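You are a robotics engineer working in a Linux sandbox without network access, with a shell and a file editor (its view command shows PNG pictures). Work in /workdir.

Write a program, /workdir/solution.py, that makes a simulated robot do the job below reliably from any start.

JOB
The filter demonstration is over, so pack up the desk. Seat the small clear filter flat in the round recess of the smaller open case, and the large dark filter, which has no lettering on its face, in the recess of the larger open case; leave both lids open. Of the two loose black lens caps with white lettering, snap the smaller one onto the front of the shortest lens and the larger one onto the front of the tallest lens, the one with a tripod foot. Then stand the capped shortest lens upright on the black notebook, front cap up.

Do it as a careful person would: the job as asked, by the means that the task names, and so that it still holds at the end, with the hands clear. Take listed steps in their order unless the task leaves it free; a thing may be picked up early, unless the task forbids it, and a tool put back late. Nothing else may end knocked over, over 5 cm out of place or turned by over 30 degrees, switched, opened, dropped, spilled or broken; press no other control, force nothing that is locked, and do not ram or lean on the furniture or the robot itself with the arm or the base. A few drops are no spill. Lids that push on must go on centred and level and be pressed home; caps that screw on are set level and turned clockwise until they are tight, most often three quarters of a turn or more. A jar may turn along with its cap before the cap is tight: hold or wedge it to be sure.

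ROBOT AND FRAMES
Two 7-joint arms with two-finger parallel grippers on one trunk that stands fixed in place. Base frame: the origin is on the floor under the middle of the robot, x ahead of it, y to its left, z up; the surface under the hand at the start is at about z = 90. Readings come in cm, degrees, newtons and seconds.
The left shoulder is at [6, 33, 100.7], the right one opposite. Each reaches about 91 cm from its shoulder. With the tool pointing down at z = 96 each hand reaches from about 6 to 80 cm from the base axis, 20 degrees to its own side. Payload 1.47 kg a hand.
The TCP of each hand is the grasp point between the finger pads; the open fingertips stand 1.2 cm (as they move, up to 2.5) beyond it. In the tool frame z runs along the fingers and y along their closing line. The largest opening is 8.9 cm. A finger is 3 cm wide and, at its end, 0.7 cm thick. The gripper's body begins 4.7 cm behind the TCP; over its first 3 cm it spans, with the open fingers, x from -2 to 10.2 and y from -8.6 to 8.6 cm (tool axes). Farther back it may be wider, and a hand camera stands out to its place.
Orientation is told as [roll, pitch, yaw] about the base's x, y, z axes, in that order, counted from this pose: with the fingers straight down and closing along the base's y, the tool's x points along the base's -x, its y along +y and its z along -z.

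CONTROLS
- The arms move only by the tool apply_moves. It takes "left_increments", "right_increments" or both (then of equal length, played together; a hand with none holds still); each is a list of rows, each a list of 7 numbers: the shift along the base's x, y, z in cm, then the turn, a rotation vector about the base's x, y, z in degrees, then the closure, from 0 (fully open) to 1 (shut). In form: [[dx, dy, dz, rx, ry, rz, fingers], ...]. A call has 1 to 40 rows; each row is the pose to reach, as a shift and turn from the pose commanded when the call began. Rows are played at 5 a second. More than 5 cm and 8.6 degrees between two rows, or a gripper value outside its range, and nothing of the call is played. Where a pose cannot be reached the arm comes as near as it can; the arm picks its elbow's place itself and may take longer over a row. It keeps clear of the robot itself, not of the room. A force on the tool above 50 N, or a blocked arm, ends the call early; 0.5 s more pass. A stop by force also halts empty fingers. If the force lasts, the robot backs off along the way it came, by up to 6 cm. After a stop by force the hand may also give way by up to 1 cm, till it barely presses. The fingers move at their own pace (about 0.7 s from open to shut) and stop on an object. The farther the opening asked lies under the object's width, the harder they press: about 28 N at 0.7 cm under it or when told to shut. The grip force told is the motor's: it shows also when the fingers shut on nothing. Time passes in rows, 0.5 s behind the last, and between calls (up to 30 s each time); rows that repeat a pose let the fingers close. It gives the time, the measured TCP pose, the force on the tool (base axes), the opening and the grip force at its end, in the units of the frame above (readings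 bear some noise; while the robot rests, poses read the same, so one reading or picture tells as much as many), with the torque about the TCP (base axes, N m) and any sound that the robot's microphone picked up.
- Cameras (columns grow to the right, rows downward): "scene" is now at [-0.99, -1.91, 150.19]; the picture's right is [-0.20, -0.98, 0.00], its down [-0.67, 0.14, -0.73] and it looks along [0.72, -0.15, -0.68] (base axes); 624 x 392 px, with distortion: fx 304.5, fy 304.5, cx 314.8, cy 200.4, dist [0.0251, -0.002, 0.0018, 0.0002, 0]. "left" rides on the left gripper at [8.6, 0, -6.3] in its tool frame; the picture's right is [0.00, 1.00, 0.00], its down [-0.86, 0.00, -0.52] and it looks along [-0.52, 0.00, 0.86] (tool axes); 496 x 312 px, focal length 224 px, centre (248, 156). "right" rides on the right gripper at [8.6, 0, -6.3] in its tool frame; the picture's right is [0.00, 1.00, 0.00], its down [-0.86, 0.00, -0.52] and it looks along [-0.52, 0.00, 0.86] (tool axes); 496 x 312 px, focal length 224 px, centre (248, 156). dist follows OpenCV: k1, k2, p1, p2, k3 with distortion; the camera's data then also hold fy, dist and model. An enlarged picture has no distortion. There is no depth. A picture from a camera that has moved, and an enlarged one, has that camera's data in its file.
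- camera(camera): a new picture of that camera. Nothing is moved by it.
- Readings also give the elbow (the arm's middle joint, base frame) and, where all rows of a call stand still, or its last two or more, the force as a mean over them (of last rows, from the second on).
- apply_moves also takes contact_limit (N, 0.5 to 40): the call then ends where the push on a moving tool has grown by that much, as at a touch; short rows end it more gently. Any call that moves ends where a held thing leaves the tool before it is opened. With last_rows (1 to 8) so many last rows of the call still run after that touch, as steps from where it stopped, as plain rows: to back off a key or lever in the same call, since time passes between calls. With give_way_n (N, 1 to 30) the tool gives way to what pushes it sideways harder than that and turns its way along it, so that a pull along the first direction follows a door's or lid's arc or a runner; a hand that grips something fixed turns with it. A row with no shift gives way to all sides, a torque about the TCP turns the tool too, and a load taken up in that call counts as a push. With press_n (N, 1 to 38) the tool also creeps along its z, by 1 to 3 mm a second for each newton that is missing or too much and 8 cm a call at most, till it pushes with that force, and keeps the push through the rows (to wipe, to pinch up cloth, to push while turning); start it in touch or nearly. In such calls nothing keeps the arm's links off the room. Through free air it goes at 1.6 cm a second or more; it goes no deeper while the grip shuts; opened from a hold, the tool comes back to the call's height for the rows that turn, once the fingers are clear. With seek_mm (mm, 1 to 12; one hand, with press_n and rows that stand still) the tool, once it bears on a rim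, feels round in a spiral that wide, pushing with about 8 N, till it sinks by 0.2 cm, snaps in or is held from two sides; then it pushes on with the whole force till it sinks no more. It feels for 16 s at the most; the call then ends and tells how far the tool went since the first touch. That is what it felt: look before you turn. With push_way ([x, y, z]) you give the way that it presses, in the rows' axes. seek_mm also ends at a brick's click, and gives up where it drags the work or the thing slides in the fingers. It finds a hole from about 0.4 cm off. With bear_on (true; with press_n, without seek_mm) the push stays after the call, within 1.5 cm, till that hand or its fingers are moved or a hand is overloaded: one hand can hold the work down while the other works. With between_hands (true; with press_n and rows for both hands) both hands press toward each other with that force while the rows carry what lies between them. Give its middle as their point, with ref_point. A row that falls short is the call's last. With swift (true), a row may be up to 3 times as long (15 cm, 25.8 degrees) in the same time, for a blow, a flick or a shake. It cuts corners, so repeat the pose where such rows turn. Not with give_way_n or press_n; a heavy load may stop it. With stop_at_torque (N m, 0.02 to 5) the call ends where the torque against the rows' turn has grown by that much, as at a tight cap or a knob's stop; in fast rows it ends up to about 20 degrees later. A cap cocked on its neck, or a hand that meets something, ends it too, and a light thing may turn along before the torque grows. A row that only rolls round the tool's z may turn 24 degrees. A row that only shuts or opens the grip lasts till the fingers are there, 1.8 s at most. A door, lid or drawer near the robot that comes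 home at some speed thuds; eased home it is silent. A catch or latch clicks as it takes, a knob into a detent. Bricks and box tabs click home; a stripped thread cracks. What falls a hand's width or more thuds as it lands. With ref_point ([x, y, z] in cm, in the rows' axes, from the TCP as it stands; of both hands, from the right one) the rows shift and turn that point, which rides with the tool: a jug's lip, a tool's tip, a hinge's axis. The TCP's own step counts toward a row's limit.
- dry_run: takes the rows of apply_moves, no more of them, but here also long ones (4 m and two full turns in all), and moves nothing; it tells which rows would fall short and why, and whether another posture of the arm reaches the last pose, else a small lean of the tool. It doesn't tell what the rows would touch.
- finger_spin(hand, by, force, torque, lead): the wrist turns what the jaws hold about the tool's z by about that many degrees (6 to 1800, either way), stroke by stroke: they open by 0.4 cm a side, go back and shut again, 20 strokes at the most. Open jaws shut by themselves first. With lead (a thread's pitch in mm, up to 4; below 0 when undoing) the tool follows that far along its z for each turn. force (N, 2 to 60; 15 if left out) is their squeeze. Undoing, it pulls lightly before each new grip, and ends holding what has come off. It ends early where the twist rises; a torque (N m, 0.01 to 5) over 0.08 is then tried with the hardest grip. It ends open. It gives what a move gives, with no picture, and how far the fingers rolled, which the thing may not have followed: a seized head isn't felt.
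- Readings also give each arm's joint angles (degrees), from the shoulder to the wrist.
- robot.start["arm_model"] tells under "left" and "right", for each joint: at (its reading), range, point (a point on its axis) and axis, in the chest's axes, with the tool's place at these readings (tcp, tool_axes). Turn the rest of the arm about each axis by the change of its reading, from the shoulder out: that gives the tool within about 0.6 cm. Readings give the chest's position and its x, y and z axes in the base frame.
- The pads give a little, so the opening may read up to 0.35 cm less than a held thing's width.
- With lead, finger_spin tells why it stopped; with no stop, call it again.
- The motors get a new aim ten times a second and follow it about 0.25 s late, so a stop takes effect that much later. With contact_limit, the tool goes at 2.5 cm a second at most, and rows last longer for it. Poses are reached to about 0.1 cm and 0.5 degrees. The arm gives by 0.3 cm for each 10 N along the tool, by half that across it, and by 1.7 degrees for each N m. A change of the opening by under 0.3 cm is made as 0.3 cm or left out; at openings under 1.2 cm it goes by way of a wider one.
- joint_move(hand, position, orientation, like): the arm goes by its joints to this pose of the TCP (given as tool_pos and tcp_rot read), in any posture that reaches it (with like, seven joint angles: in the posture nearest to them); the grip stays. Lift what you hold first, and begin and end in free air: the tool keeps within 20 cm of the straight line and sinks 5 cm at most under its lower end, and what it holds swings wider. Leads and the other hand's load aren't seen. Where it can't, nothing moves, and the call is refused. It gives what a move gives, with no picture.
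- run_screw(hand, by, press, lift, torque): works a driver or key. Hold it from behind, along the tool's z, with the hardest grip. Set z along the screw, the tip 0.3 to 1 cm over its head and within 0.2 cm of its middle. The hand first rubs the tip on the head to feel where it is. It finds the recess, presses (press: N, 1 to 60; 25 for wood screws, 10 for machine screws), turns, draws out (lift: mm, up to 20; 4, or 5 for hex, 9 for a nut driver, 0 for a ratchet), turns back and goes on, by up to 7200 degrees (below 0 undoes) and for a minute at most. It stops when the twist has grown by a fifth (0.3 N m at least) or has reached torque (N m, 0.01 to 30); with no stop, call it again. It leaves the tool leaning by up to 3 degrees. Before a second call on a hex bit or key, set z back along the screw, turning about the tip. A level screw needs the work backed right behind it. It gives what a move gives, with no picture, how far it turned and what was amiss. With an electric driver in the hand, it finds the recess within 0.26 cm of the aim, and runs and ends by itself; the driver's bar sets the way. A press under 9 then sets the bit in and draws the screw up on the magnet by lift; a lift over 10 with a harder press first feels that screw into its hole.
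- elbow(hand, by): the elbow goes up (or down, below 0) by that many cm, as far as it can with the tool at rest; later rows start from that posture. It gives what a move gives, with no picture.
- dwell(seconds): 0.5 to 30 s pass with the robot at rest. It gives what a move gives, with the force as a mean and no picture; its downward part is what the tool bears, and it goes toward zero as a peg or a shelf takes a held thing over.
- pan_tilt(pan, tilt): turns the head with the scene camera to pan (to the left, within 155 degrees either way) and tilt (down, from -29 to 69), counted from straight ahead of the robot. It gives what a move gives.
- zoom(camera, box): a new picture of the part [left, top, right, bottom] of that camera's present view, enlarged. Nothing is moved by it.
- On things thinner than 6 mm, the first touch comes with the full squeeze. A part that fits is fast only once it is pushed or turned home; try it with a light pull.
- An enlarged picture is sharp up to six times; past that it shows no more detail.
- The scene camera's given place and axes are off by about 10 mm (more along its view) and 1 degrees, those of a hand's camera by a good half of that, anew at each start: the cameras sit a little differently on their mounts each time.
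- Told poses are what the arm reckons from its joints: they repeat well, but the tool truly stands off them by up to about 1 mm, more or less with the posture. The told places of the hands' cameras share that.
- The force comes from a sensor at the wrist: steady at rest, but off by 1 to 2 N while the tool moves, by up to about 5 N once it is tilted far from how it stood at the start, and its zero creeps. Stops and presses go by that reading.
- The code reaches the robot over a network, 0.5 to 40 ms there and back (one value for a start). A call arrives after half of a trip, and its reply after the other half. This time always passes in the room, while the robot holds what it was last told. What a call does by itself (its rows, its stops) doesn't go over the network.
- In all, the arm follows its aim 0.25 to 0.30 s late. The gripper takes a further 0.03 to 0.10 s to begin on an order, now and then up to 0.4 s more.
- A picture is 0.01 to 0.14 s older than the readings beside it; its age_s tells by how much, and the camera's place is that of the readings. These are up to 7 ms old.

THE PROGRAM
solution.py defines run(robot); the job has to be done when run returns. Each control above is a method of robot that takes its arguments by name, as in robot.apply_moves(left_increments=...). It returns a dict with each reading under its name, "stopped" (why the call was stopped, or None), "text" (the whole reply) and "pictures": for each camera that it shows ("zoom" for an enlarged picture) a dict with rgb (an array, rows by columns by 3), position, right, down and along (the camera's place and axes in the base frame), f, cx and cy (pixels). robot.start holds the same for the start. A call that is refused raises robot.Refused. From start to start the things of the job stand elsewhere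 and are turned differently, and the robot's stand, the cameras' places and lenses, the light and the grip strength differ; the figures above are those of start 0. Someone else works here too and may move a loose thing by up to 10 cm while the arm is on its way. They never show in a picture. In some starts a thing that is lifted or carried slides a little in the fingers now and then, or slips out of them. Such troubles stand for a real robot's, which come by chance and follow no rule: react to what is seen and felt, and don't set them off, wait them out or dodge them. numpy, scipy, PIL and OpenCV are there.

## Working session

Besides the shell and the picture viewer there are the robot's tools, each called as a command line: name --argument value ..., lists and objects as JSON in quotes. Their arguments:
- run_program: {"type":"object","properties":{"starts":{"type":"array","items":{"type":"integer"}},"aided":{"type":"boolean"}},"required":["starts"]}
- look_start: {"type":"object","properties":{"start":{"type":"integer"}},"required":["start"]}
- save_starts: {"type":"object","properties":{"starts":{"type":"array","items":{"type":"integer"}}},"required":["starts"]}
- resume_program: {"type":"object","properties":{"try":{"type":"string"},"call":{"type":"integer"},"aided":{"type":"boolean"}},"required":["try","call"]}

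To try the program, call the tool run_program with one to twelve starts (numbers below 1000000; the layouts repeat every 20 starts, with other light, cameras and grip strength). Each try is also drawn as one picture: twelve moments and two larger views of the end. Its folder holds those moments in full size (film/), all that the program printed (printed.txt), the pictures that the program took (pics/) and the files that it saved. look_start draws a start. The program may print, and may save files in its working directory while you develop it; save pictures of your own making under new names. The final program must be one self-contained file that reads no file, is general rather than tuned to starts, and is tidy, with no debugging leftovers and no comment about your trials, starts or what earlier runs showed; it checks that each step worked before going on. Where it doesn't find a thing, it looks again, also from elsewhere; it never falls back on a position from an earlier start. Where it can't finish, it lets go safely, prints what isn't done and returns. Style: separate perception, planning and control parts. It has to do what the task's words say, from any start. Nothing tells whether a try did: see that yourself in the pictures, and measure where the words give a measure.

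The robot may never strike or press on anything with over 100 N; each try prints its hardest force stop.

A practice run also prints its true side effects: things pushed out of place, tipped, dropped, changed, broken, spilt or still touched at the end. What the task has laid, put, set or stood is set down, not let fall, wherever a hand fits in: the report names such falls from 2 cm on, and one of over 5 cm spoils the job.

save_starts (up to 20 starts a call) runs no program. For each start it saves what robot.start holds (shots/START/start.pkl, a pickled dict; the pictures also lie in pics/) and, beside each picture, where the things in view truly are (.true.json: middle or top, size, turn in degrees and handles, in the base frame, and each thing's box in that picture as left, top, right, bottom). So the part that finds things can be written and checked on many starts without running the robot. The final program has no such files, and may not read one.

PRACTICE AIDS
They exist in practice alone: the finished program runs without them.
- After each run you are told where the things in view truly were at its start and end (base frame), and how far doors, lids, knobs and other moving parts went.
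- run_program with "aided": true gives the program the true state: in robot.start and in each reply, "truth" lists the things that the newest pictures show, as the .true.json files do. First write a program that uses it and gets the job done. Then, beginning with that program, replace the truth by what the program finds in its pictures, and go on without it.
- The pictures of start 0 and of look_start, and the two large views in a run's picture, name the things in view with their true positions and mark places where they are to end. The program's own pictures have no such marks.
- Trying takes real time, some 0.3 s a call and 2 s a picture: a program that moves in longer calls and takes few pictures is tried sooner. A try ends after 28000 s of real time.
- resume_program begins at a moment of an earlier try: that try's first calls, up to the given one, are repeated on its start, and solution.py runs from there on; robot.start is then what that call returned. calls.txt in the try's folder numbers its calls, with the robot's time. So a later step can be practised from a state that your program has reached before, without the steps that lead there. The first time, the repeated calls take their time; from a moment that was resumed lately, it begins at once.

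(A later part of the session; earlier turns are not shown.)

```bash
cd /workdir; cat src/b2_things.py
```

```text
# ======================================================================================
# Perception: the things of the job, and finding them in a picture
# ======================================================================================

@dataclass(eq=False)
class Thing:
    """A thing and its place: the middle of its underside (of a case: of the recess's floor).

    The yaw points to a case's lid, to a lens's tripod foot or along the notebook.  The doubt is how far the
    place may be off, slid how far the robot has pushed the thing, and the host what it has been put on.
    """
    name: str
    kind: str
    shape: Shape
    half: tuple = (0.0, 0.0)
    at: np.ndarray = None
    up: np.ndarray = field(default_factory=UP.copy)
    yaw: float = 0.0
    doubt: float = np.inf
    slid: np.ndarray = field(default_factory=lambda: np.zeros(3))
    held: bool = False
    lost: bool = False
    host: "Thing" = None

    @property
    def rest_height(self):
        return RECESS_FLOOR if self.kind == "case" else 0.0

    @property
    def top(self):
        return self.at + self.shape.height * self.up

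    def offset(self, x, y, z=0.0):
        return self.at + about(UP, self.yaw) @ [x, y, z]

    def box(self, x, y, z):
        return np.array([self.offset(*corner) for corner in product(x, y, z)])

    def hulls(self, grown=0.0):
        """What it hides in a picture, as sets of points."""
        a, b = np.add(self.half, grown)
        if self.kind in ("case", "book"):
            return [self.box((-a, a), (-b, b), (0, self.shape.height))]
        hulls = self.shape.hulls(self.at, self.up, grown)
        if self.shape is TALL_LENS:
            hulls += [self.box((0, 7.8), (-1.1, 1.1), (6.2, 7.9)), self.box((7.1, 7.9), (-1.7, 1.7), (6.2, 14.1))]
        return hulls


RECESS_FLOOR = 0.32
CAP_SKIRT, CAP_HEIGHT = 0.28, 0.45
SHORT_LENS = Shape([(0, 3.17), (1.4, 3.2), (2.7, 3.5), (4.3, 3.62), (4.3, 3.68), (5.5, 3.67), (5.5, 3.48), (6.0, 3.48),
                    (6.0, 3.2), (6.3, 3.2)])
MIDDLE_LENS = Shape([(0, 3.2), (1.4, 3.3), (4, 4.1), (12.5, 4.2)])
TALL_LENS = Shape([(0, 3.12), (1.4, 3.3), (3.5, 3.5), (4, 3.78), (6, 3.8), (6.5, 4.16), (15, 4.22), (18, 4.3),
                   (21, 4.33), (21, 4.21), (22.2, 4.21)])


def filter_shape(radius, height):
    return Shape([(0, radius - 0.09), (0.2, radius - 0.09), (0.2, radius), (height, radius)])


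def cap_shape(radius):
    return Shape([(0, radius - 0.21), (CAP_SKIRT, radius - 0.21), (CAP_SKIRT, radius), (0.63, radius),
                  (0.73, radius - 0.08)])


def recess_shape(radius):
    return Shape([(0, radius), (0.25, radius)], hollow=True)


def desk_things():
    """The things, in the order in which they are best told from one another."""
    return [Thing("notebook", "book", Shape([(0, 13), (1.3, 13)]), half=(10.5, 7.75)),
            Thing("tall lens", "lens", TALL_LENS),
            Thing("spare lens", "lens", MIDDLE_LENS),
            Thing("large case", "case", recess_shape(4.04), half=(4.85, 4.5)),
            Thing("small case", "case", recess_shape(3.09), half=(3.9, 3.55)),
            Thing("short lens", "lens", SHORT_LENS),
            Thing("large cap", "cap", cap_shape(3.96)),
            Thing("dark filter", "dark filter", filter_shape(3.935, 0.72)),
            Thing("small cap", "cap", cap_shape(3.01)),
            Thing("clear filter", "clear filter", filter_shape(2.99, 0.67))]


def ramp(values, zero, one):
    return np.clip((values - zero) / (one - zero), 0, 1)


def mean_seen(values, least=0.5):
    """The mean over the last axis of what is not NaN; NaN where too little is left."""
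    seen = np.isfinite(values).sum(-1)
    return np.where(seen >= max(1, least * values.shape[-1]), np.nansum(values, -1) / np.maximum(seen, 1), np.nan)


class Search:
    """Scores places on the desk for each kind of thing, by how dark, white or wooden a picture is around them."""

    def __init__(self, view, desk_height):
        self.view, self.desk_height = view, desk_height
        red, green, blue = np.moveaxis(cv2.GaussianBlur(view.rgb, (0, 0), 0.6), -1, 0)
        wood = (red - blue > 0.17 * (red + blue)) & (green > 0.7 * red) & (red > 50) & (view.covered == 0)
        self.desk = np.zeros(red.shape, np.uint8)
        self.maps = {name: np.full(red.shape, np.nan, np.float32) for name in ("light", "dark", "white", "wood")}
        if wood.mean() < 0.03:
            return
        wood &= red > 0.5 * np.median(red[wood])
        _, patches, sizes, _ = cv2.connectedComponentsWithStats(cv2.erode(np.uint8(wood), np.ones((3, 3))))
        large = np.flatnonzero(sizes[1:, -1] > 0.1 * sizes[1:, -1].max(initial=0)) + 1
        if len(large):
            cv2.fillConvexPoly(self.desk, cv2.convexHull(cv2.findNonZero(np.uint8(np.isin(patches, large)))), 1)
        nearby = [cv2.resize(cv2.GaussianBlur(cv2.resize(np.float32(part), (62, 39), interpolation=cv2.INTER_AREA),
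                                              (0, 0), 3), view.size) for part in (red * wood, wood)]
        level = red * (nearby[1] + 0.01) / (nearby[0] + 0.01 * np.median(red[wood]))
        bluish = (blue + 4) / (red + 8) / np.median(blue[wood] / red[wood])
        grey = ramp(bluish, 1.3, 1.65)
        dark = np.maximum(ramp(level, 0.45, 0.3), grey * ramp(level, 0.65, 0.5))
        white = grey * ramp(level, 0.5, 0.65)
        wall = ramp(bluish, 2.8, 3.4) * (self.desk == 0)
        hidden = np.where(view.covered > 0, np.nan, 0)
        maps = dict(light=np.log(red + green + 20), dark=dark * (1 - wall), white=white, wood=1 - dark - white)
        self.maps = {name: np.float32(values + hidden) for name, values in maps.items()}
        self.maps["light"][self.desk == 0] = self.maps["wood"][self.desk == 0] = np.nan

    def leave_out(self, thing, grown=0.2):
        """What a known thing takes up in the picture no longer counts for or against any other."""
        taken = self.view.hull_mask(thing.hulls(grown)) > 0
        for values in self.maps.values():
            values[taken] = np.nan

    def read(self, name, points):
        if not len(points):
            return np.zeros(points.shape[:-1])
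        return self.view.sample(self.maps[name], self.view.project(points))

    def places(self, step, near=None, within=None):
        """A grid of the places on the desk that are in the picture."""
        middle, within = (np.array([45.0, 0.0]), 90.0) if within is None else (near, within)
        ticks = np.arange(-within, within + step / 2, step)
        x, y = np.meshgrid(middle[0] + ticks, middle[1] + ticks)
        grid = np.stack([x, y, np.full_like(x, self.desk_height)], -1)
        inside = (self.view.sample(self.desk, self.view.project(grid), 0) > 0) & (self.view.depth(grid) > 3)
        return grid[inside & (np.hypot(x - middle[0], y - middle[1]) <= within)]

    def ring(self, name, places, radius, z, count=24):
        return self.read(name, places[:, None] + radius * heading_ring(count) + z * UP)

    def step_across(self, lighter, darker):
        return mean_seen(np.clip((np.minimum.reduce(lighter) - np.minimum.reduce(darker)) / 0.6, -0.5, 1), 0.45)

    def score_disc(self, thing, places):
        r = thing.shape.radius
        outside = np.maximum(*(self.ring("light", places, r + 0.55, z) for z in (0.0, 0.8)))
        edge = self.step_across([outside], [self.ring("light", places, r - 0.45, 0.4)])
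        face = np.hstack([self.ring("wood", places, share * r, 0.4, 12) for share in (0.45, 0.75)])
        return edge * (1 - mean_seen(face))

    def score_hoop(self, thing, places):
        r = thing.shape.radius
        edge = self.step_across([self.ring("light", places, r + gap, 0.35) for gap in (-1.2, 0.8)],
                                [self.ring("light", places, r + gap, 0.35) for gap in (-0.35, -0.1, 0.1)])
        return edge * np.sqrt(mean_seen(self.ring("wood", places, r + 1.0, 0.2), 0.3))

    def score_case(self, thing, places):
        r = thing.shape.radius
        edge = self.step_across([self.ring("light", places, r - 0.55, 0.4)],
                                [self.ring("light", places, r + gap, 0.5) for gap in (0.05, 0.3)])
        corners = np.sort(np.nan_to_num(self.ring("dark", places, 1.25 * r, 0.4), nan=0.5))[:, -6:].mean(1)
        return edge * (1 - mean_seen(self.ring("wood", places, 0.6 * r, 0.4))) * corners

    def score_lens(self, thing, places):
        """The inside of the expected silhouette should be dark, and wood should lie all round it."""
        view, shape = self.view, thing.shape
        away = places - view.at
        away[:, 2] = 0
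        away /= np.linalg.norm(away, axis=1, keepdims=True) + 1e-9
        sideways = np.cross(UP, away)

        def read(name, grown):
            heights = np.linspace(0.12, 0.88, 6) * shape.height
            spots = [(side, z) for z in heights for side in (-90, 90)]
            spots += [(a, shape.height - 0.5) for a in range(-75, 76, 25)] + [(a, 0.5) for a in range(120, 241, 30)]
            angle, z = np.radians([a for a, _ in spots])[:, None], np.array([z for _, z in spots])
            points = places[:, None] + z[:, None] * UP + (np.interp(z, *shape.corners.T)[:, None] + grown) * (
                np.cos(angle) * away[:, None] + np.sin(angle) * sideways[:, None])
            values = self.read(name, points)
            if grown > 0:
                for height, radius in shape.corners[[len(shape.corners) // 2, -1]]:
                    level = view.at + (points - view.at) * ((self.desk_height + height - view.at[2])
                                                            / (points[..., 2:] - view.at[2]))
                    values[np.linalg.norm((level - places[:, None])[..., :2], axis=-1) < radius + 0.3] = np.nan
            return values

        inside = mean_seen(np.hstack([read("dark", -0.8), read("dark", -2.2)]), 0.7)
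        return ramp(inside, 0.4, 1) * ramp(mean_seen(read("wood", 0.9), 0.3), 0.3, 1)

    def score_book(self, thing, places, yaw):
        def read(name, grown, z):
            (a, b), ticks = np.add(thing.half, grown), np.linspace(-0.85, 0.85, 6)
            spots = [spot for t in ticks for side in (-1, 1) for spot in ((a * t, b * side, z), (a * side, b * t, z))]
            return mean_seen(self.read(name, places[:, None] + np.array(spots) @ about(UP, yaw).T), 0.6)

        return (1 - read("wood", -0.7, 0.7)) * (1 - read("wood", -4.0, 1.3)) * read("wood", 1.2, 0.7)

    def candidates(self, thing, near=None, within=None):
        """The best few places for a thing, as (score, place, yaw), best first."""
        places = self.places(dict(book=1.5, lens=0.8).get(thing.kind, 0.4), near, within)
        if thing.kind == "clear filter":
            rings = [self.ring("light", places, radius, 0.35, 12) for radius in (1.7, 2.85, 4.0)]
            places = places[self.step_across(rings[::2], rings[1:2]) > 0.1]
        else:
            places = places[mean_seen(self.ring("wood", places, 1.8, 0.4, 6), 0.3) < 0.45]
        yaws = np.arange(0, 180, 7.5) if thing.kind == "book" else [0.0]
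        scores = np.array([self.score(thing, places, yaw) for yaw in yaws]).reshape(len(yaws), -1)
        found = []
        while len(found) < 4 and scores.max(initial=0) > 0.2:
            turn, place = np.unravel_index(scores.argmax(), scores.shape)
            found.append(self.sharpen(thing, places[place], yaws[turn]))
            scores[:, np.linalg.norm(places - places[place], axis=1) < thing.shape.radius] = 0
        return sorted(found, key=lambda candidate: -candidate[0])

    def score(self, thing, places, yaw):
        if thing.kind == "book":
            return np.nan_to_num(self.score_book(thing, places, yaw))
        method = {"lens": self.score_lens, "case": self.score_case, "clear filter": self.score_hoop}
        return np.nan_to_num(method.get(thing.kind, self.score_disc)(thing, places))

    def sharpen(self, thing, place, yaw):
        """The middle of the plateau of scores around a candidate."""
        ticks = np.linspace(-1, 1, 9) * dict(book=1.6, lens=1.0).get(thing.kind, 0.5)
        places = place + np.array([(x, y, 0) for x in ticks for y in ticks])
        yaws = yaw + (np.linspace(-6, 6, 7) if thing.kind == "book" else np.zeros(1))
        scores = np.array([self.score(thing, places, turn) for turn in yaws])
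        weights = np.maximum(scores - 0.95 * scores.max(), 0) + 1e-12
        weights /= weights.sum()
        return float(scores.max()), weights.sum(0) @ places + thing.rest_height * UP, float(weights.sum(1) @ yaws)

    def lid_direction(self, case):
        """The dark tray has four corners, and the lid beside it bears a white label."""
        (a, b), yaws = case.half, np.arange(0, 360, 2.0)
        turns = np.array([about(UP, yaw) for yaw in yaws])

        def read(name, spots):
            points = case.at + np.einsum("tij,pj->tpi", turns, spots)
            return np.nan_to_num(self.read(name, points), nan=0.4).mean(1)

        corners = [(x * (a - back), y * (b - side), 0.1) for x in (-1, 1) for y in (-1, 1)
                   for back, side in ((0.7, 0.7), (0.7, 1.3), (1.3, 0.7))]
        label = [(x * a, y * b, 0.3) for x in (1.3, 1.8, 2.3, 2.8) for y in (-0.7, -0.3, 0.1)]
        clear = [(x * a, y * b, 0.3) for x in (1.3, 2.0, 2.8) for y in (-1.15, 0.55)]
        scores = read("dark", corners) + read("white", label) - 0.5 * read("white", clear)
        return float(yaws[gaussian_filter1d(scores, 1.5, mode="wrap").argmax()])

    def foot_direction(self, lens):
        """The direction of a lens's tripod foot and how well it shows (0 to 1)."""
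        yaws = np.arange(0, 360, 3.0)
        barrel = self.view.hull_mask(lens.shape.hulls(lens.at, UP, 0.4)) > 0
        dark = np.where(barrel, np.nan, self.maps["dark"]).astype(np.float32)
        foot = [(7.5, y, z) for y in (-1.1, 0, 1.1) for z in (7, 9, 11, 13)]
        foot += [(x, y, 7.1) for x in (5, 5.8, 6.6) for y in (-0.5, 0.5)]
        points = lens.at + np.einsum("tij,pj->tpi", np.array([about(UP, yaw) for yaw in yaws]), foot)
        values = self.view.sample(dark, self.view.project(points))
        scores = gaussian_filter1d(np.nan_to_num(2 * values - 1).mean(1), 1.0, mode="wrap")
        return float(yaws[scores.argmax()]), float(scores.max())


def lettering(view, disc):
    """How much a light line of text stands out across the middle of a dark disc."""
    ticks = np.arange(-1, 1.001, 0.025)
    x, y = np.meshgrid(ticks, ticks)
    face = 0.75 * disc.shape.radius * np.stack([x, y, 0 * x], -1) @ leaning(disc.up).T
    light = view.sample(np.log(view.rgb.sum(-1) + 30), view.project(disc.top + face))
    light = cv2.GaussianBlur(np.nan_to_num(light, nan=9.0), (0, 0), 1.0)
    stands_out = cv2.morphologyEx(light, cv2.MORPH_TOPHAT, cv2.getStructuringElement(cv2.MORPH_ELLIPSE, (17, 17)))
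    best = 0.0
    for angle in np.radians(np.arange(0, 180, 10)):
        along, across = x * np.cos(angle) + y * np.sin(angle), y * np.cos(angle) - x * np.sin(angle)
        band = [stands_out[(abs(across) < 0.2) & (abs(along - part) < 0.12)].mean() for part in (-0.4, -0.2, 0.2, 0.4)]
        beside = stands_out[(abs(abs(across) - 0.6) < 0.1) & (abs(along) < 0.6)].mean()
        best = max(best, float(min(band) - beside))
    return best


class Desk:
    """What is known of the things on the desk."""
    FARTHEST_MOVE = 15.0
    PARTLY_SEEN = 3.5
    LETTERING = 0.06

    def __init__(self):
        self.height, self.felt, self.things, self.search, self.seen = 90.0, False, desk_things(), None, []

    def __getitem__(self, name):
        return next(thing for thing in self.things if thing.name == name)

    def present(self, *without):
        return [t for t in self.things if t.at is not None and not t.held and t not in without]

    def standing(self, *without):
        return [t for t in self.present(*without) if not t.host]

    def set_height(self, height):
        note("desk height", height)
        for thing in self.present():
            thing.at = thing.at + (height - self.height) * UP
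        self.height, self.felt = height, True

    def filled(self, thing):
        return any(other.host is thing for other in self.things)

    def take_in(self, view, doubt):
        """Confirms known things in a wide picture, then looks in what is left for the unknown and the moved."""
        search, open_questions, self.seen = Search(view, self.height), [], []
        for thing in self.things:
            if thing.held or (thing.host and thing.kind != "lens"):
                continue
            if thing.host or (thing.kind == "case" and self.filled(thing)):
                search.leave_out(thing)
            elif thing.at is None or not self.seek(search, thing, doubt, min(thing.doubt + doubt + 0.8, 5.0), 0.45):
                open_questions.append(thing)
        for thing in open_questions:
            known, least = thing.at is not None and not thing.lost, 0.6 if thing.kind == "book" or thing.shape is TALL_LENS else 0.7
            if not self.seek(search, thing, doubt, self.FARTHEST_MOVE if known else None, least) and known:
                search.leave_out(thing, min(thing.doubt + doubt, 1.0))
        self.search = search

    def seek(self, search, thing, doubt, within, least):
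        """Looks for a thing near its place, or anywhere; tells whether it is there."""
        view = search.view
        for score, at, yaw in search.candidates(thing, thing.at, within):
            guess = replace(thing, at=at, up=UP, yaw=yaw if thing.kind == "book" else thing.yaw)
            if score < least or not self.looks_right(view, guess, least):
                continue
            if not view.shows(np.vstack(guess.hulls())):
                doubt = max(doubt, self.PARTLY_SEEN)
            moved = thing.at is None or thing.lost or norm(flat(guess.at - thing.at)) > thing.doubt + doubt + 0.8
            if moved or doubt <= thing.doubt:
                thing.at, thing.up, thing.yaw, thing.doubt = guess.at, UP, guess.yaw, doubt
                if thing.kind == "case":
                    thing.yaw = search.lid_direction(thing)
            if thing.shape is TALL_LENS:
                yaw, shown = search.foot_direction(guess)
                if shown > 0.25 and (moved or doubt <= thing.doubt):
                    thing.yaw = yaw
            search.leave_out(replace(guess, yaw=thing.yaw))
            self.seen.append(thing)
            thing.lost = False
            note("seen", thing.name, round(score, 2), guess.at.round(2), round(thing.yaw), "MOVED" * moved, level=1 - moved)
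            return True
        return False

    def looks_right(self, view, guess, least):
        """Checks a round thing's outline and lettering, and moves the guess onto the outline."""
        if guess.kind == "book":
            return True
        found = fit(guess.shape, [view], guess.at, height=0.5, reaches=(0.9, 0.5, 0.3))
        if found.seen < 0.45 or found.support < least - (0.25 if guess.kind == "lens" else 0.1):
            return False
        if guess.kind in ("cap", "dark filter"):
            if (lettering(view, replace(guess, at=found.at)) > self.LETTERING) != (guess.kind == "cap"):
                return False
        lift = guess.shape.height * UP
        guess.at = view.on_plane(view.project(found.at + lift), guess.top[2]) - lift
        return True

    def lies_flat(self, thing):
        return thing.at[2] - self.height - thing.rest_height < 0.17

    def recognise(self, thing, view, settle=True):
        """Whether a close picture shows a thing about where it should be; if so, it is put where it shows."""
        found = fit(thing.shape, [view], thing.at, thing.up, 0.5, 4.0, (min(thing.doubt, 1.5) + 0.6, 0.6, 0.3, 0.15))
        note("recognise", thing.name, found.at.round(2), round(found.support, 2), round(found.seen, 2), level=1)
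        if found.support < 0.5 or found.seen < 0.4:
            return False
        if settle:
            thing.at, thing.up, thing.doubt = found.at, found.up, min(thing.doubt, 0.5)
        return True

    def fix_mount(self, thing, views, mount):
        """Fits a camera's mount to its pictures of one thing, but for its place along the tool."""
        found = fit(thing.shape, views, thing.at, UP, 0.02, 5.0 if thing.kind == "case" else 0.05,
                    (1.4, 0.9, 0.5, 0.3, 0.12, 0.08), mount)
        note("mount", mount.error.round(3), thing, found)
        if found.support < 0.6:
            mount.error = np.zeros(6)
            return False
        thing.at, thing.up, thing.doubt = found.at, found.up, 0.4
        return True

    def fix_mount_height(self, thing, views, mount):
        """Fits a camera's place along the tool to its pictures of a thing that lies flat."""
        found = fit(thing.shape, views, thing.at, UP, 1.0, reaches=(0.9, 0.5, 0.3, 0.12, 0.08))
        note("mount height", thing, found)
        if found.support > 0.5:
            mount.error[:3] += (self.height + thing.rest_height - found.at[2]) * UP @ views[0].told_axes
        return found.support > 0.5

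    def fix_pose(self, thing, views):
        """Fits place, height and tilt to close pictures from several sides."""
        found = fit(thing.shape, views, thing.at, thing.up, 0.5, 5.0)
        level = fit(thing.shape, views, flat(found.at) + (self.height + thing.rest_height) * UP)
        note("measured", thing, found, level)
        if thing.kind == "lens" or self.lies_flat(replace(thing, at=found.at, up=found.up)):
            found = level
        if found.support < 0.5:
            return False
        thing.at, thing.up, thing.doubt = found.at, found.up, 0.1
        return True

    def fix_place(self, thing, view):
        """Sharpens a measured thing's place by one more picture, unless it is no longer there."""
        found = fit(thing.shape, [view], thing.at, thing.up, reaches=(0.4, 0.15, 0.08))
        note("confirmed", thing, found)
        if found.support < 0.5 or found.seen < 0.4 or norm(found.at - thing.at) > 0.4:
            return False
        thing.at = found.at
        return True

    def cluttered(self, points):
        """For each point, how far the last wide picture shows something unknown there, or no desk (0 to 1)."""
        pixels = self.search.view.project(points[None])
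        dark = np.nan_to_num(self.search.view.sample(self.search.maps["dark"], pixels))
        return np.maximum(dark, self.search.view.sample(self.search.desk, pixels, 1) == 0)[0]
```

```bash
cd /workdir; cat src/c_plan.py
```

```text
# ======================================================================================
# Planning
# ======================================================================================

@dataclass(frozen=True)
class Obstacle:
    """An upright prism over a rectangle with rounded corners (a cylinder where half is zero)."""
    at: np.ndarray
    top: float
    radius: float = 0.0
    half: tuple = (0.0, 0.0)
    yaw: float = 0.0

    def plan_distance(self, points):
        local = (points[..., :2] - self.at[:2]) @ about(UP, self.yaw)[:2, :2]
        beyond = np.abs(local) - self.half
        return np.linalg.norm(np.maximum(beyond, 0), axis=-1) + np.minimum(beyond.max(-1), 0) - self.radius

    def distance(self, points):
        side, above = self.plan_distance(points), points[..., 2] - self.top
        return np.hypot(np.maximum(side, 0), np.maximum(above, 0)) + np.minimum(np.maximum(side, above), 0)


def obstacles_of(thing):
    """Prisms around a thing, grown by the doubt about its place."""
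    (a, b), base = thing.half, thing.at[2] - thing.rest_height

    def prism(x, y, top, radius=0.0, half=(0.0, 0.0)):
        middle = thing.offset(x, y)
        slope = norm(thing.up[:2]) * (radius + max(half)) - (middle - thing.at) @ thing.up
        return Obstacle(middle, base + top + slope, radius + thing.doubt, half, thing.yaw)

    if thing.kind == "case":
        return [prism(0, 0, 0.7, half=(a, b)), prism(1.5 * a, 0, 1.15, half=(a / 2 + 0.15, b)),
                prism(2.5 * a, 0, 1.5, half=(a / 2, b))]
    if thing.kind == "book":
        return [prism(0, 0, thing.shape.height, half=(a, b))]
    prisms = [prism(0, 0, thing.shape.height + CAP_HEIGHT * (thing.kind == "lens"), thing.shape.radius)]
    if thing.shape is TALL_LENS:
        prisms += [prism(5.6, 0, 8.2, 0.2, (2.1, 1.1)), prism(7.4, 0, 14.1, 0.2, (0.3, 1.8)), prism(0, 4.6, 8.0, 0.9)]
    return prisms


def footprint(thing):
    """Points that cover what a flat thing takes up on the desk."""
    if thing.kind != "case":
        return np.vstack([thing.at + share * thing.shape.radius * heading_ring(24) for share in (0.5, 1)])
    a, b = thing.half
    return thing.box(np.linspace(-a, 3 * a, 21), np.linspace(-b, b, 9), [0])


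def clearance(balls, obstacles):
    """The least gap between balls (rows of x, y, z, radius) and obstacles."""
    return min((float((o.distance(balls[:, :3]) - balls[:, 3]).min()) for o in obstacles), default=99.0)


def finger_balls(gap):
    """The fingers and their links as balls in the tool frame."""
    tip, balls = tip_reach(gap), []
    for side in (-1, 1):
        pad = gap / 2
        for x in (-1.2, -0.4, 0.4, 1.2):
            balls.append((x, side * (pad + 0.35), tip - 0.35, 0.4))
        for x in (-0.85, 0.0, 0.85):
            balls += [(x, side * (pad + 0.7), tip - back, 0.75) for back in (1.6, 2.6, 3.6)]
        for x in (-0.5, 0.5):
            balls += [(x, side * (pad + 1.2), tip - 4.5, 1.0), (x, side * (pad + 2.4), tip - 6.1, 1.1)]
        balls += [(0.0, side * min(7.7, pad + 3.8), tip - 7.6, 1.1), (0.0, side * 6.0, -7.7, 1.1)]
    return np.array(balls)


PALM_BALLS = np.array(
    [(x, y, -5.4, 0.9) for x in (-1.2, 0.5, 2.2) for y in (-4.3, -2.2, 0, 2.2, 4.3)]
    + [(x, y, z, 1.3) for z, xs in ((-7.5, (-1.3, 2.1)), (-10, (-1.8, 2.3)), (-12.5, (-2.2, 2.5)))
       for x in xs for y in (-3.9, -2, 0, 2, 3.9)]
    + [(-4.5, y, z, 1.3) for y in (-2, 0, 2) for z in (-9.1, -11)]
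    + [(9.3, 0, -7.8, 2.2), (7.0, 0, -10.3, 0.9), (5.0, 0, -11.5, 0.9), (0, 4.6, -16.3, 1.2)]
    + [(0, 0, z, 3.9) for z in (-13, -15.5, -18, -21, -24.5)])


def hand_balls(pose, gap, extra=()):
    local = np.vstack([finger_balls(gap), PALM_BALLS, np.reshape(extra, (-1, 4))])
    return np.column_stack([pose.at + local[:, :3] @ pose.axes.T, local[:, 3]])


@dataclass(frozen=True)
class Grip:
    """Where a thing sits in the hand: the middle of its underside and its up, both in the tool frame."""
    at: np.ndarray
    up: np.ndarray
    tips: float = 0.0

    @classmethod
    def measured(cls, pose, at, up):
        return cls((at - pose.at) @ pose.axes, up @ pose.axes)

    @classmethod
    def planned(cls, gap, tips, lean=0.0):
        """The fingers lean about their closing line, and their lowest corner is so high above the underside."""
        up = np.array([np.sin(np.radians(lean)), 0, -np.cos(np.radians(lean))])
        contact = np.array([-np.clip(lean / 10, -0.9, 0.9), 0, tip_reach(gap)])
        corner = np.array([-1.5 * np.sign(lean), 0, tip_reach(gap)])
        return cls(contact + ((corner - contact) @ up - tips) * up, up, tips)

    def thing_at(self, pose):
        return pose.at + pose.axes @ self.at, pose.axes @ self.up

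    def tool_pose(self, at, up, yaw):
        """The tool pose with a given yaw that brings the thing to a place."""
        pose = Pose(at, yaw, up)
        for _ in range(6):
            pose = replace(pose, up=unit(pose.up + up - pose.axes @ self.up))
        return pose.shifted(-pose.axes @ self.at)

    def balls(self, shape):
        """The held thing as balls in the tool frame."""
        across = np.cross([0, 1, 0], self.up)
        disc = heading_ring(20) @ [across, np.cross(self.up, across), self.up]
        return np.array([(*(self.at + z * self.up + (shape.radius - 0.3) * spoke), 0.4)
                         for z in np.arange(0.4, shape.height, 1.5) for spoke in disc])


class Kinematics:
    """One arm's joints, and the posture that it takes by itself along a row of tool poses."""
    LEAST_ELBOW = 33.0
    JOINT_MARGIN = 4.0

    def __init__(self, model, chest, chest_axes):
        self.chest, self.chest_axes = np.array(chest, float), np.array(chest_axes, float).T
        self.zero = np.array(model["at"], float)
        self.points = np.array(model["point"], float)
        self.axes = np.array([unit(a) for a in model["axis"]])
        self.tcp, self.tool_axes = np.array(model["tcp"], float), np.array(model["tool_axes"], float).T
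        self.limits = np.array(model["range"], float) + [self.JOINT_MARGIN, -self.JOINT_MARGIN]
        self.limits[3, 0] = self.LEAST_ELBOW
        self.shoulder = self.chest + self.chest_axes @ self.points[0]
        self.sense = float(np.sign(self.axes[0, 2]))

    def forward(self, joints):
        turn, shift = self.chest_axes, self.chest
        points, axes = np.empty((7, 3)), np.empty((7, 3))
        for i in range(7):
            points[i], axes[i] = turn @ self.points[i] + shift, turn @ self.axes[i]
            turn = turn @ about(self.axes[i], joints[i] - self.zero[i])
            shift = points[i] - turn @ self.points[i]
        return points, axes, turn @ self.tcp + shift, turn @ self.tool_axes

    def solve(self, joints, pose, rounds=12):
        """The joint angles for a pose that are reached with the least change, or None."""
        joints, goal = np.array(joints, float), pose.axes
        for _ in range(rounds):
            points, axes, tcp, tool = self.forward(joints)
            error = np.r_[(pose.at - tcp) / 30, np.cross(tool.T, goal.T).sum(0) / 2]
            if np.abs(error).max() < 1e-3:
                inside = (joints >= self.limits[:, 0]).all() and (joints <= self.limits[:, 1]).all()
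                return joints if inside else None
            jacobian = np.vstack([np.cross(axes, tcp - points).T / 30, axes.T])
            change = jacobian.T @ np.linalg.solve(jacobian @ jacobian.T + 1e-4 * np.eye(6), error)
            joints += np.degrees(change) * min(1.0, 0.3 / np.abs(change).max())
            if joints[3] < self.LEAST_ELBOW - 15:
                break
        return None

    def plain_yaw(self, at):
        """The yaw at which the last joint stands in the middle of its range."""
        return bearing(at - self.shoulder) + 180.0

    def elbow_up(self, pose):
        """The posture for a pose with the arm in an upright plane, or None."""
        azimuth, spin = bearing(pose.at - self.shoulder), pose.yaw - self.plain_yaw(pose.at)
        return self.solve([self.sense * azimuth, 0, 0, 100, 0, 80, -self.sense * spin], pose, rounds=40)

    def pose_of(self, at, axes, joints):
        up = -axes[:, 2]
        yaw = bearing(leaning(up).T @ -axes[:, 0])
        about_yaw = self.plain_yaw(at) - self.sense * joints[6]
        return Pose(np.array(at, float), about_yaw + wrapped(yaw - about_yaw), up)

    def link_balls(self, joints):
        """Wrist, forearm and upper arm as balls in the base frame."""
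        points, axes, _, tool = self.forward(joints)
        elbow, wrist, flange = points[3], points[5], points[6]
        root = wrist + axes[4] * ((elbow - wrist) @ axes[4])
        neck = flange - 7.0 * tool[:, 2]
        balls = [(*(neck + s * (wrist - neck)), 4.2) for s in (0.33, 0.66)]
        for s in np.linspace(0, 1, 12):
            across = axes[5] if s < 0.5 else axes[3]
            balls += [(*(wrist + s * (root - wrist) + y * across), 4.3 + s) for y in (-3.5, 0, 3.5)]
        balls += [(*(self.shoulder + s * (elbow - self.shoulder)), 8.0) for s in (0.3, 0.65, 1.0)]
        return np.array(balls)

    def room_along(self, joints, poses, gap, obstacles, load=(), enough=-99.0):
        """The least clearance along poses and the last posture; (-99, None) where they are out of reach."""
        room = 99.0
        column = [Obstacle(self.shoulder, self.shoulder[2] + 6, 8.0)]
        for pose in poses:
            joints = self.solve(joints, pose)
            if joints is None:
                return -99.0, None
            hand = hand_balls(pose, gap, load)
            room = min(room, clearance(np.vstack([hand, self.link_balls(joints)]), obstacles),
                       clearance(hand, column))
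            if room < enough:
                return room, None
        return room, joints



HOVER = 3.4


@dataclass(frozen=True)
class Station:
    """A tool pose at which the fingers work, and how good it is."""
    merit: float
    grip: Grip
    pose: Pose


class Planner:
    """Chooses from where one hand looks, how it takes hold and which way it travels."""
    LEAST_ROOM = 0.7
    TRAVEL_ROOM = 2.0

    def __init__(self, kinematics, desk, view_from):
        self.kinematics, self.desk, self.view_from = kinematics, desk, view_from

    def tall(self, *without):
        return [o for t in self.desk.present(*without) if t.kind == "lens" for o in obstacles_of(t)]

    def low(self, *without):
        return [o for t in self.desk.present(*without) if t.kind != "lens" and not t.host for o in obstacles_of(t)]

    def distance(self, at):
        return norm(flat(at - self.kinematics.shoulder))

    def station(self, grip, at, up, gap, without, yaw=None, turn_cost=0.003, extra=(), spin_step=10):
        """The best way to bring a grip to a place (and on by the extra shifts), or None where there is no room.

        The fingers keep off the things that are not left out; they may come down on a lid if need be."""
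        tall, low, plain = self.tall(*without), self.low(*without), self.kinematics.plain_yaw(at)
        lids = [o for thing in without if thing and thing.kind == "case" for o in obstacles_of(thing)[1:]]
        yaw, options = plain if yaw is None else yaw, []
        for spin in np.arange(-160, 161, spin_step):
            pose = grip.tool_pose(at, up, plain + spin)
            poses = [pose] + [pose.shifted(shift) for shift in extra]
            balls = np.vstack([hand_balls(p, gap) for p in poses])
            room, beside = clearance(balls, tall), clearance(balls, low)
            if room >= self.LEAST_ROOM and beside >= 0:
                merit = min(room, 3.0) + 2 * min(beside, 0.6) + 4 * np.clip(clearance(balls, lids), -0.2, 0.05)
                options.append((merit - abs(spin) / 400 - turn_cost * abs(pose.yaw - yaw), poses))
        for merit, poses in sorted(options, key=lambda option: -option[0]):
            joints = self.kinematics.elbow_up(poses[0])
            poses = poses + [poses[0].raised(HOVER / 2), poses[0].raised(HOVER)]
            if joints is not None and self.kinematics.room_along(joints, poses, gap, tall)[0] >= self.LEAST_ROOM:
                return Station(merit, grip, poses[0])
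        return None

    def pick_station(self, thing, lean, yaw=None, turn_cost=0.003):
        grip = Grip.planned(2 * thing.shape.radius, TIP_HEIGHT[thing.kind] - abs(lean) / 200, lean)
        return self.station(grip, thing.at, thing.up, open_gap(thing), [thing], yaw, turn_cost)

    def put_station(self, thing, grip, host, yaw=None):
        """A lens is held by a ring that turns, so it is best not turned on the way."""
        return self.station(grip, *seat_of(host), 2 * thing.shape.radius + RELEASE, [thing, host], yaw,
                            0.1 if thing.kind == "lens" else 0.003)

    def transfer(self, thing, host, leans):
        """The station for picking up a thing that lets it be put on its host, with the merit of both, or None."""
        options = []
        for lean in leans:
            pick = self.pick_station(thing, lean)
            put = pick and self.put_station(thing, pick.grip, host, pick.pose.yaw)
            if put:
                pick = self.pick_station(thing, lean, put.pose.yaw, 0.1) if thing.kind == "lens" else pick
                options.append(replace(pick, merit=min(pick.merit, put.merit) - abs(lean) / 5))
        return max(options, key=lambda option: option.merit, default=None)

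    def viewpoints(self, thing, yaw, gap, load=(), heights=(7, 11, 17, 25), margin=1.5):
        """Tool poses from which the camera has a thing in plain view; those near a yaw and a height come first."""
        plain, tall = self.kinematics.plain_yaw(thing.top), self.tall()
        outline = thing.top + (thing.shape.radius + margin) * heading_ring(16)
        yaw = plain + np.clip(yaw - plain, -160, 160)
        options = [(abs(turn) / 25 + rank + abs(x + 2) / 6 + abs(y) / 5, yaw + turn, height, x, y)
                   for turn in range(-320, 321, 20) if abs(yaw + turn - plain) <= 160
                   for rank, height in enumerate(heights) for x in (-2, -7, 4) for y in (0, -6, 6)]
        for _, yaw, height, x, y in sorted(options):
            pose = Pose(thing.top + height * UP, yaw)
            pose = pose.shifted(pose.axes @ [x, y, 0])
            balls, view = hand_balls(pose, gap, load), self.view_from(pose)
            if clearance(balls, tall) < self.TRAVEL_ROOM or not view.shows(outline):
                continue
            rays = view.at + np.linspace(0.15, 0.97, 16)[:, None, None] * (outline - view.at)
            hidden = (np.linalg.norm(rays[..., None, :] - balls[:, :3], axis=-1) < balls[:, 3] + 0.1).any(-1)
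            hidden |= np.any([o.distance(rays) < 0 for o in self.tall(thing)], axis=0)
            if hidden.any(0).mean() < 0.3 and self.kinematics.elbow_up(pose) is not None:
                yield pose

    def high_pose(self, at, height=34.0, lean=0.0, farthest=45.0):
        """A pose well above everything, in the direction of a place; leaning out, the camera looks straight down."""
        shoulder = self.kinematics.shoulder
        out = unit(flat(at - shoulder))
        at = flat(shoulder) + out * np.clip(self.distance(at) - 5, 27, farthest) + (self.desk.height + height) * UP
        return Pose(at, self.kinematics.plain_yaw(at), unit(UP - np.tan(np.radians(lean)) * out))

    def within_reach(self, pose):
        inward = unit(flat(self.kinematics.shoulder - pose.at))
        drawn_in = (pose.shifted(step * inward) for step in range(0, 30, 3))
        return next((p for p in drawn_in if self.kinematics.elbow_up(p) is not None), pose)

    def routes(self, start, goal, loaded):
        """Ways between two poses in the order of preference.  What is carried stays low, an empty hand goes high."""
        short = norm(flat(goal.at - start.at)) < 10
        least = self.desk.height + (0 if loaded or short else 11.0)

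        def over(z):
            return [self.within_reach(start.at_height(z)), self.within_reach(goal.at_height(z)), goal]

        level = max(start.at[2], goal.at[2], least)
        yield over(level)
        if not loaded:
            yield over(max(level, self.desk.height + 28))
        first, last = (self.within_reach(p.at_height(max(p.at[2], least))) for p in (start, goal))
        vias = [end.at + r * spoke for end in (start, goal) for r in (5, 10, 16, 24) for spoke in heading_ring(12)]
        for via in sorted(vias, key=lambda at: norm(flat(at - start.at)) + norm(flat(at - goal.at))):
            yield [first, replace(first, at=via).at_height(first.at[2]), replace(last, at=via).at_height(last.at[2]),
                   last, goal]
        yield over(max(level, self.desk.height + 29))

    def route(self, joints, start, goal, gap, load=()):
        """Waypoints that keep clear of the lenses, or None."""
        tall = self.tall()
        ends = min(clearance(hand_balls(pose, gap, load), tall) for pose in (start, goal))
        need = min(self.TRAVEL_ROOM, ends - 0.15)
        for waypoints in self.routes(start, goal, len(load) > 0):
            poses = between(start, waypoints, 2.0, 8.0)
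            if all(clearance(hand_balls(pose, gap, load), tall) >= need for pose in poses):
                if self.kinematics.room_along(joints, poses, gap, tall, load, need)[0] >= need:
                    return waypoints
        return None

    def room_around(self, thing):
        """The least gap between a flat thing's footprint and each other thing's."""
        points = footprint(thing)
        return np.array([min(o.plan_distance(points).min() + other.doubt
                             for o in obstacles_of(other)[:1 if other.kind == "lens" else None])
                         for other in self.desk.standing() if other.name != thing.name])

    def bare_places(self, near, radius):
        """Places in the last wide picture with nothing but desk around them, the nearest first."""
        known = self.tall() + self.low()
        around = np.vstack([share * radius * heading_ring(16) for share in (0.3, 0.7, 1)])
        for at in sorted(self.desk.search.places(2.0, near, 30.0), key=lambda place: norm(flat(place - near))):
            if min(o.plan_distance(at) for o in known) > radius and self.desk.cluttered(at + around).max() < 0.5:
                yield at


TOUCH_GAP = 2.5
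TIP_HEIGHT = {"clear filter": 0.33, "dark filter": 0.35, "cap": 0.4, "lens": 4.45}
RELEASE = 0.5


def open_gap(thing):
    return min(FULL_GAP, 2 * thing.shape.radius + 1.4)


def seat_of(host):
    """Where the underside of a thing belongs on its host, and which way is up there."""
    return host.at + dict(case=0.0, lens=host.shape.height - CAP_SKIRT).get(host.kind, host.shape.height) * host.up, host.up
```

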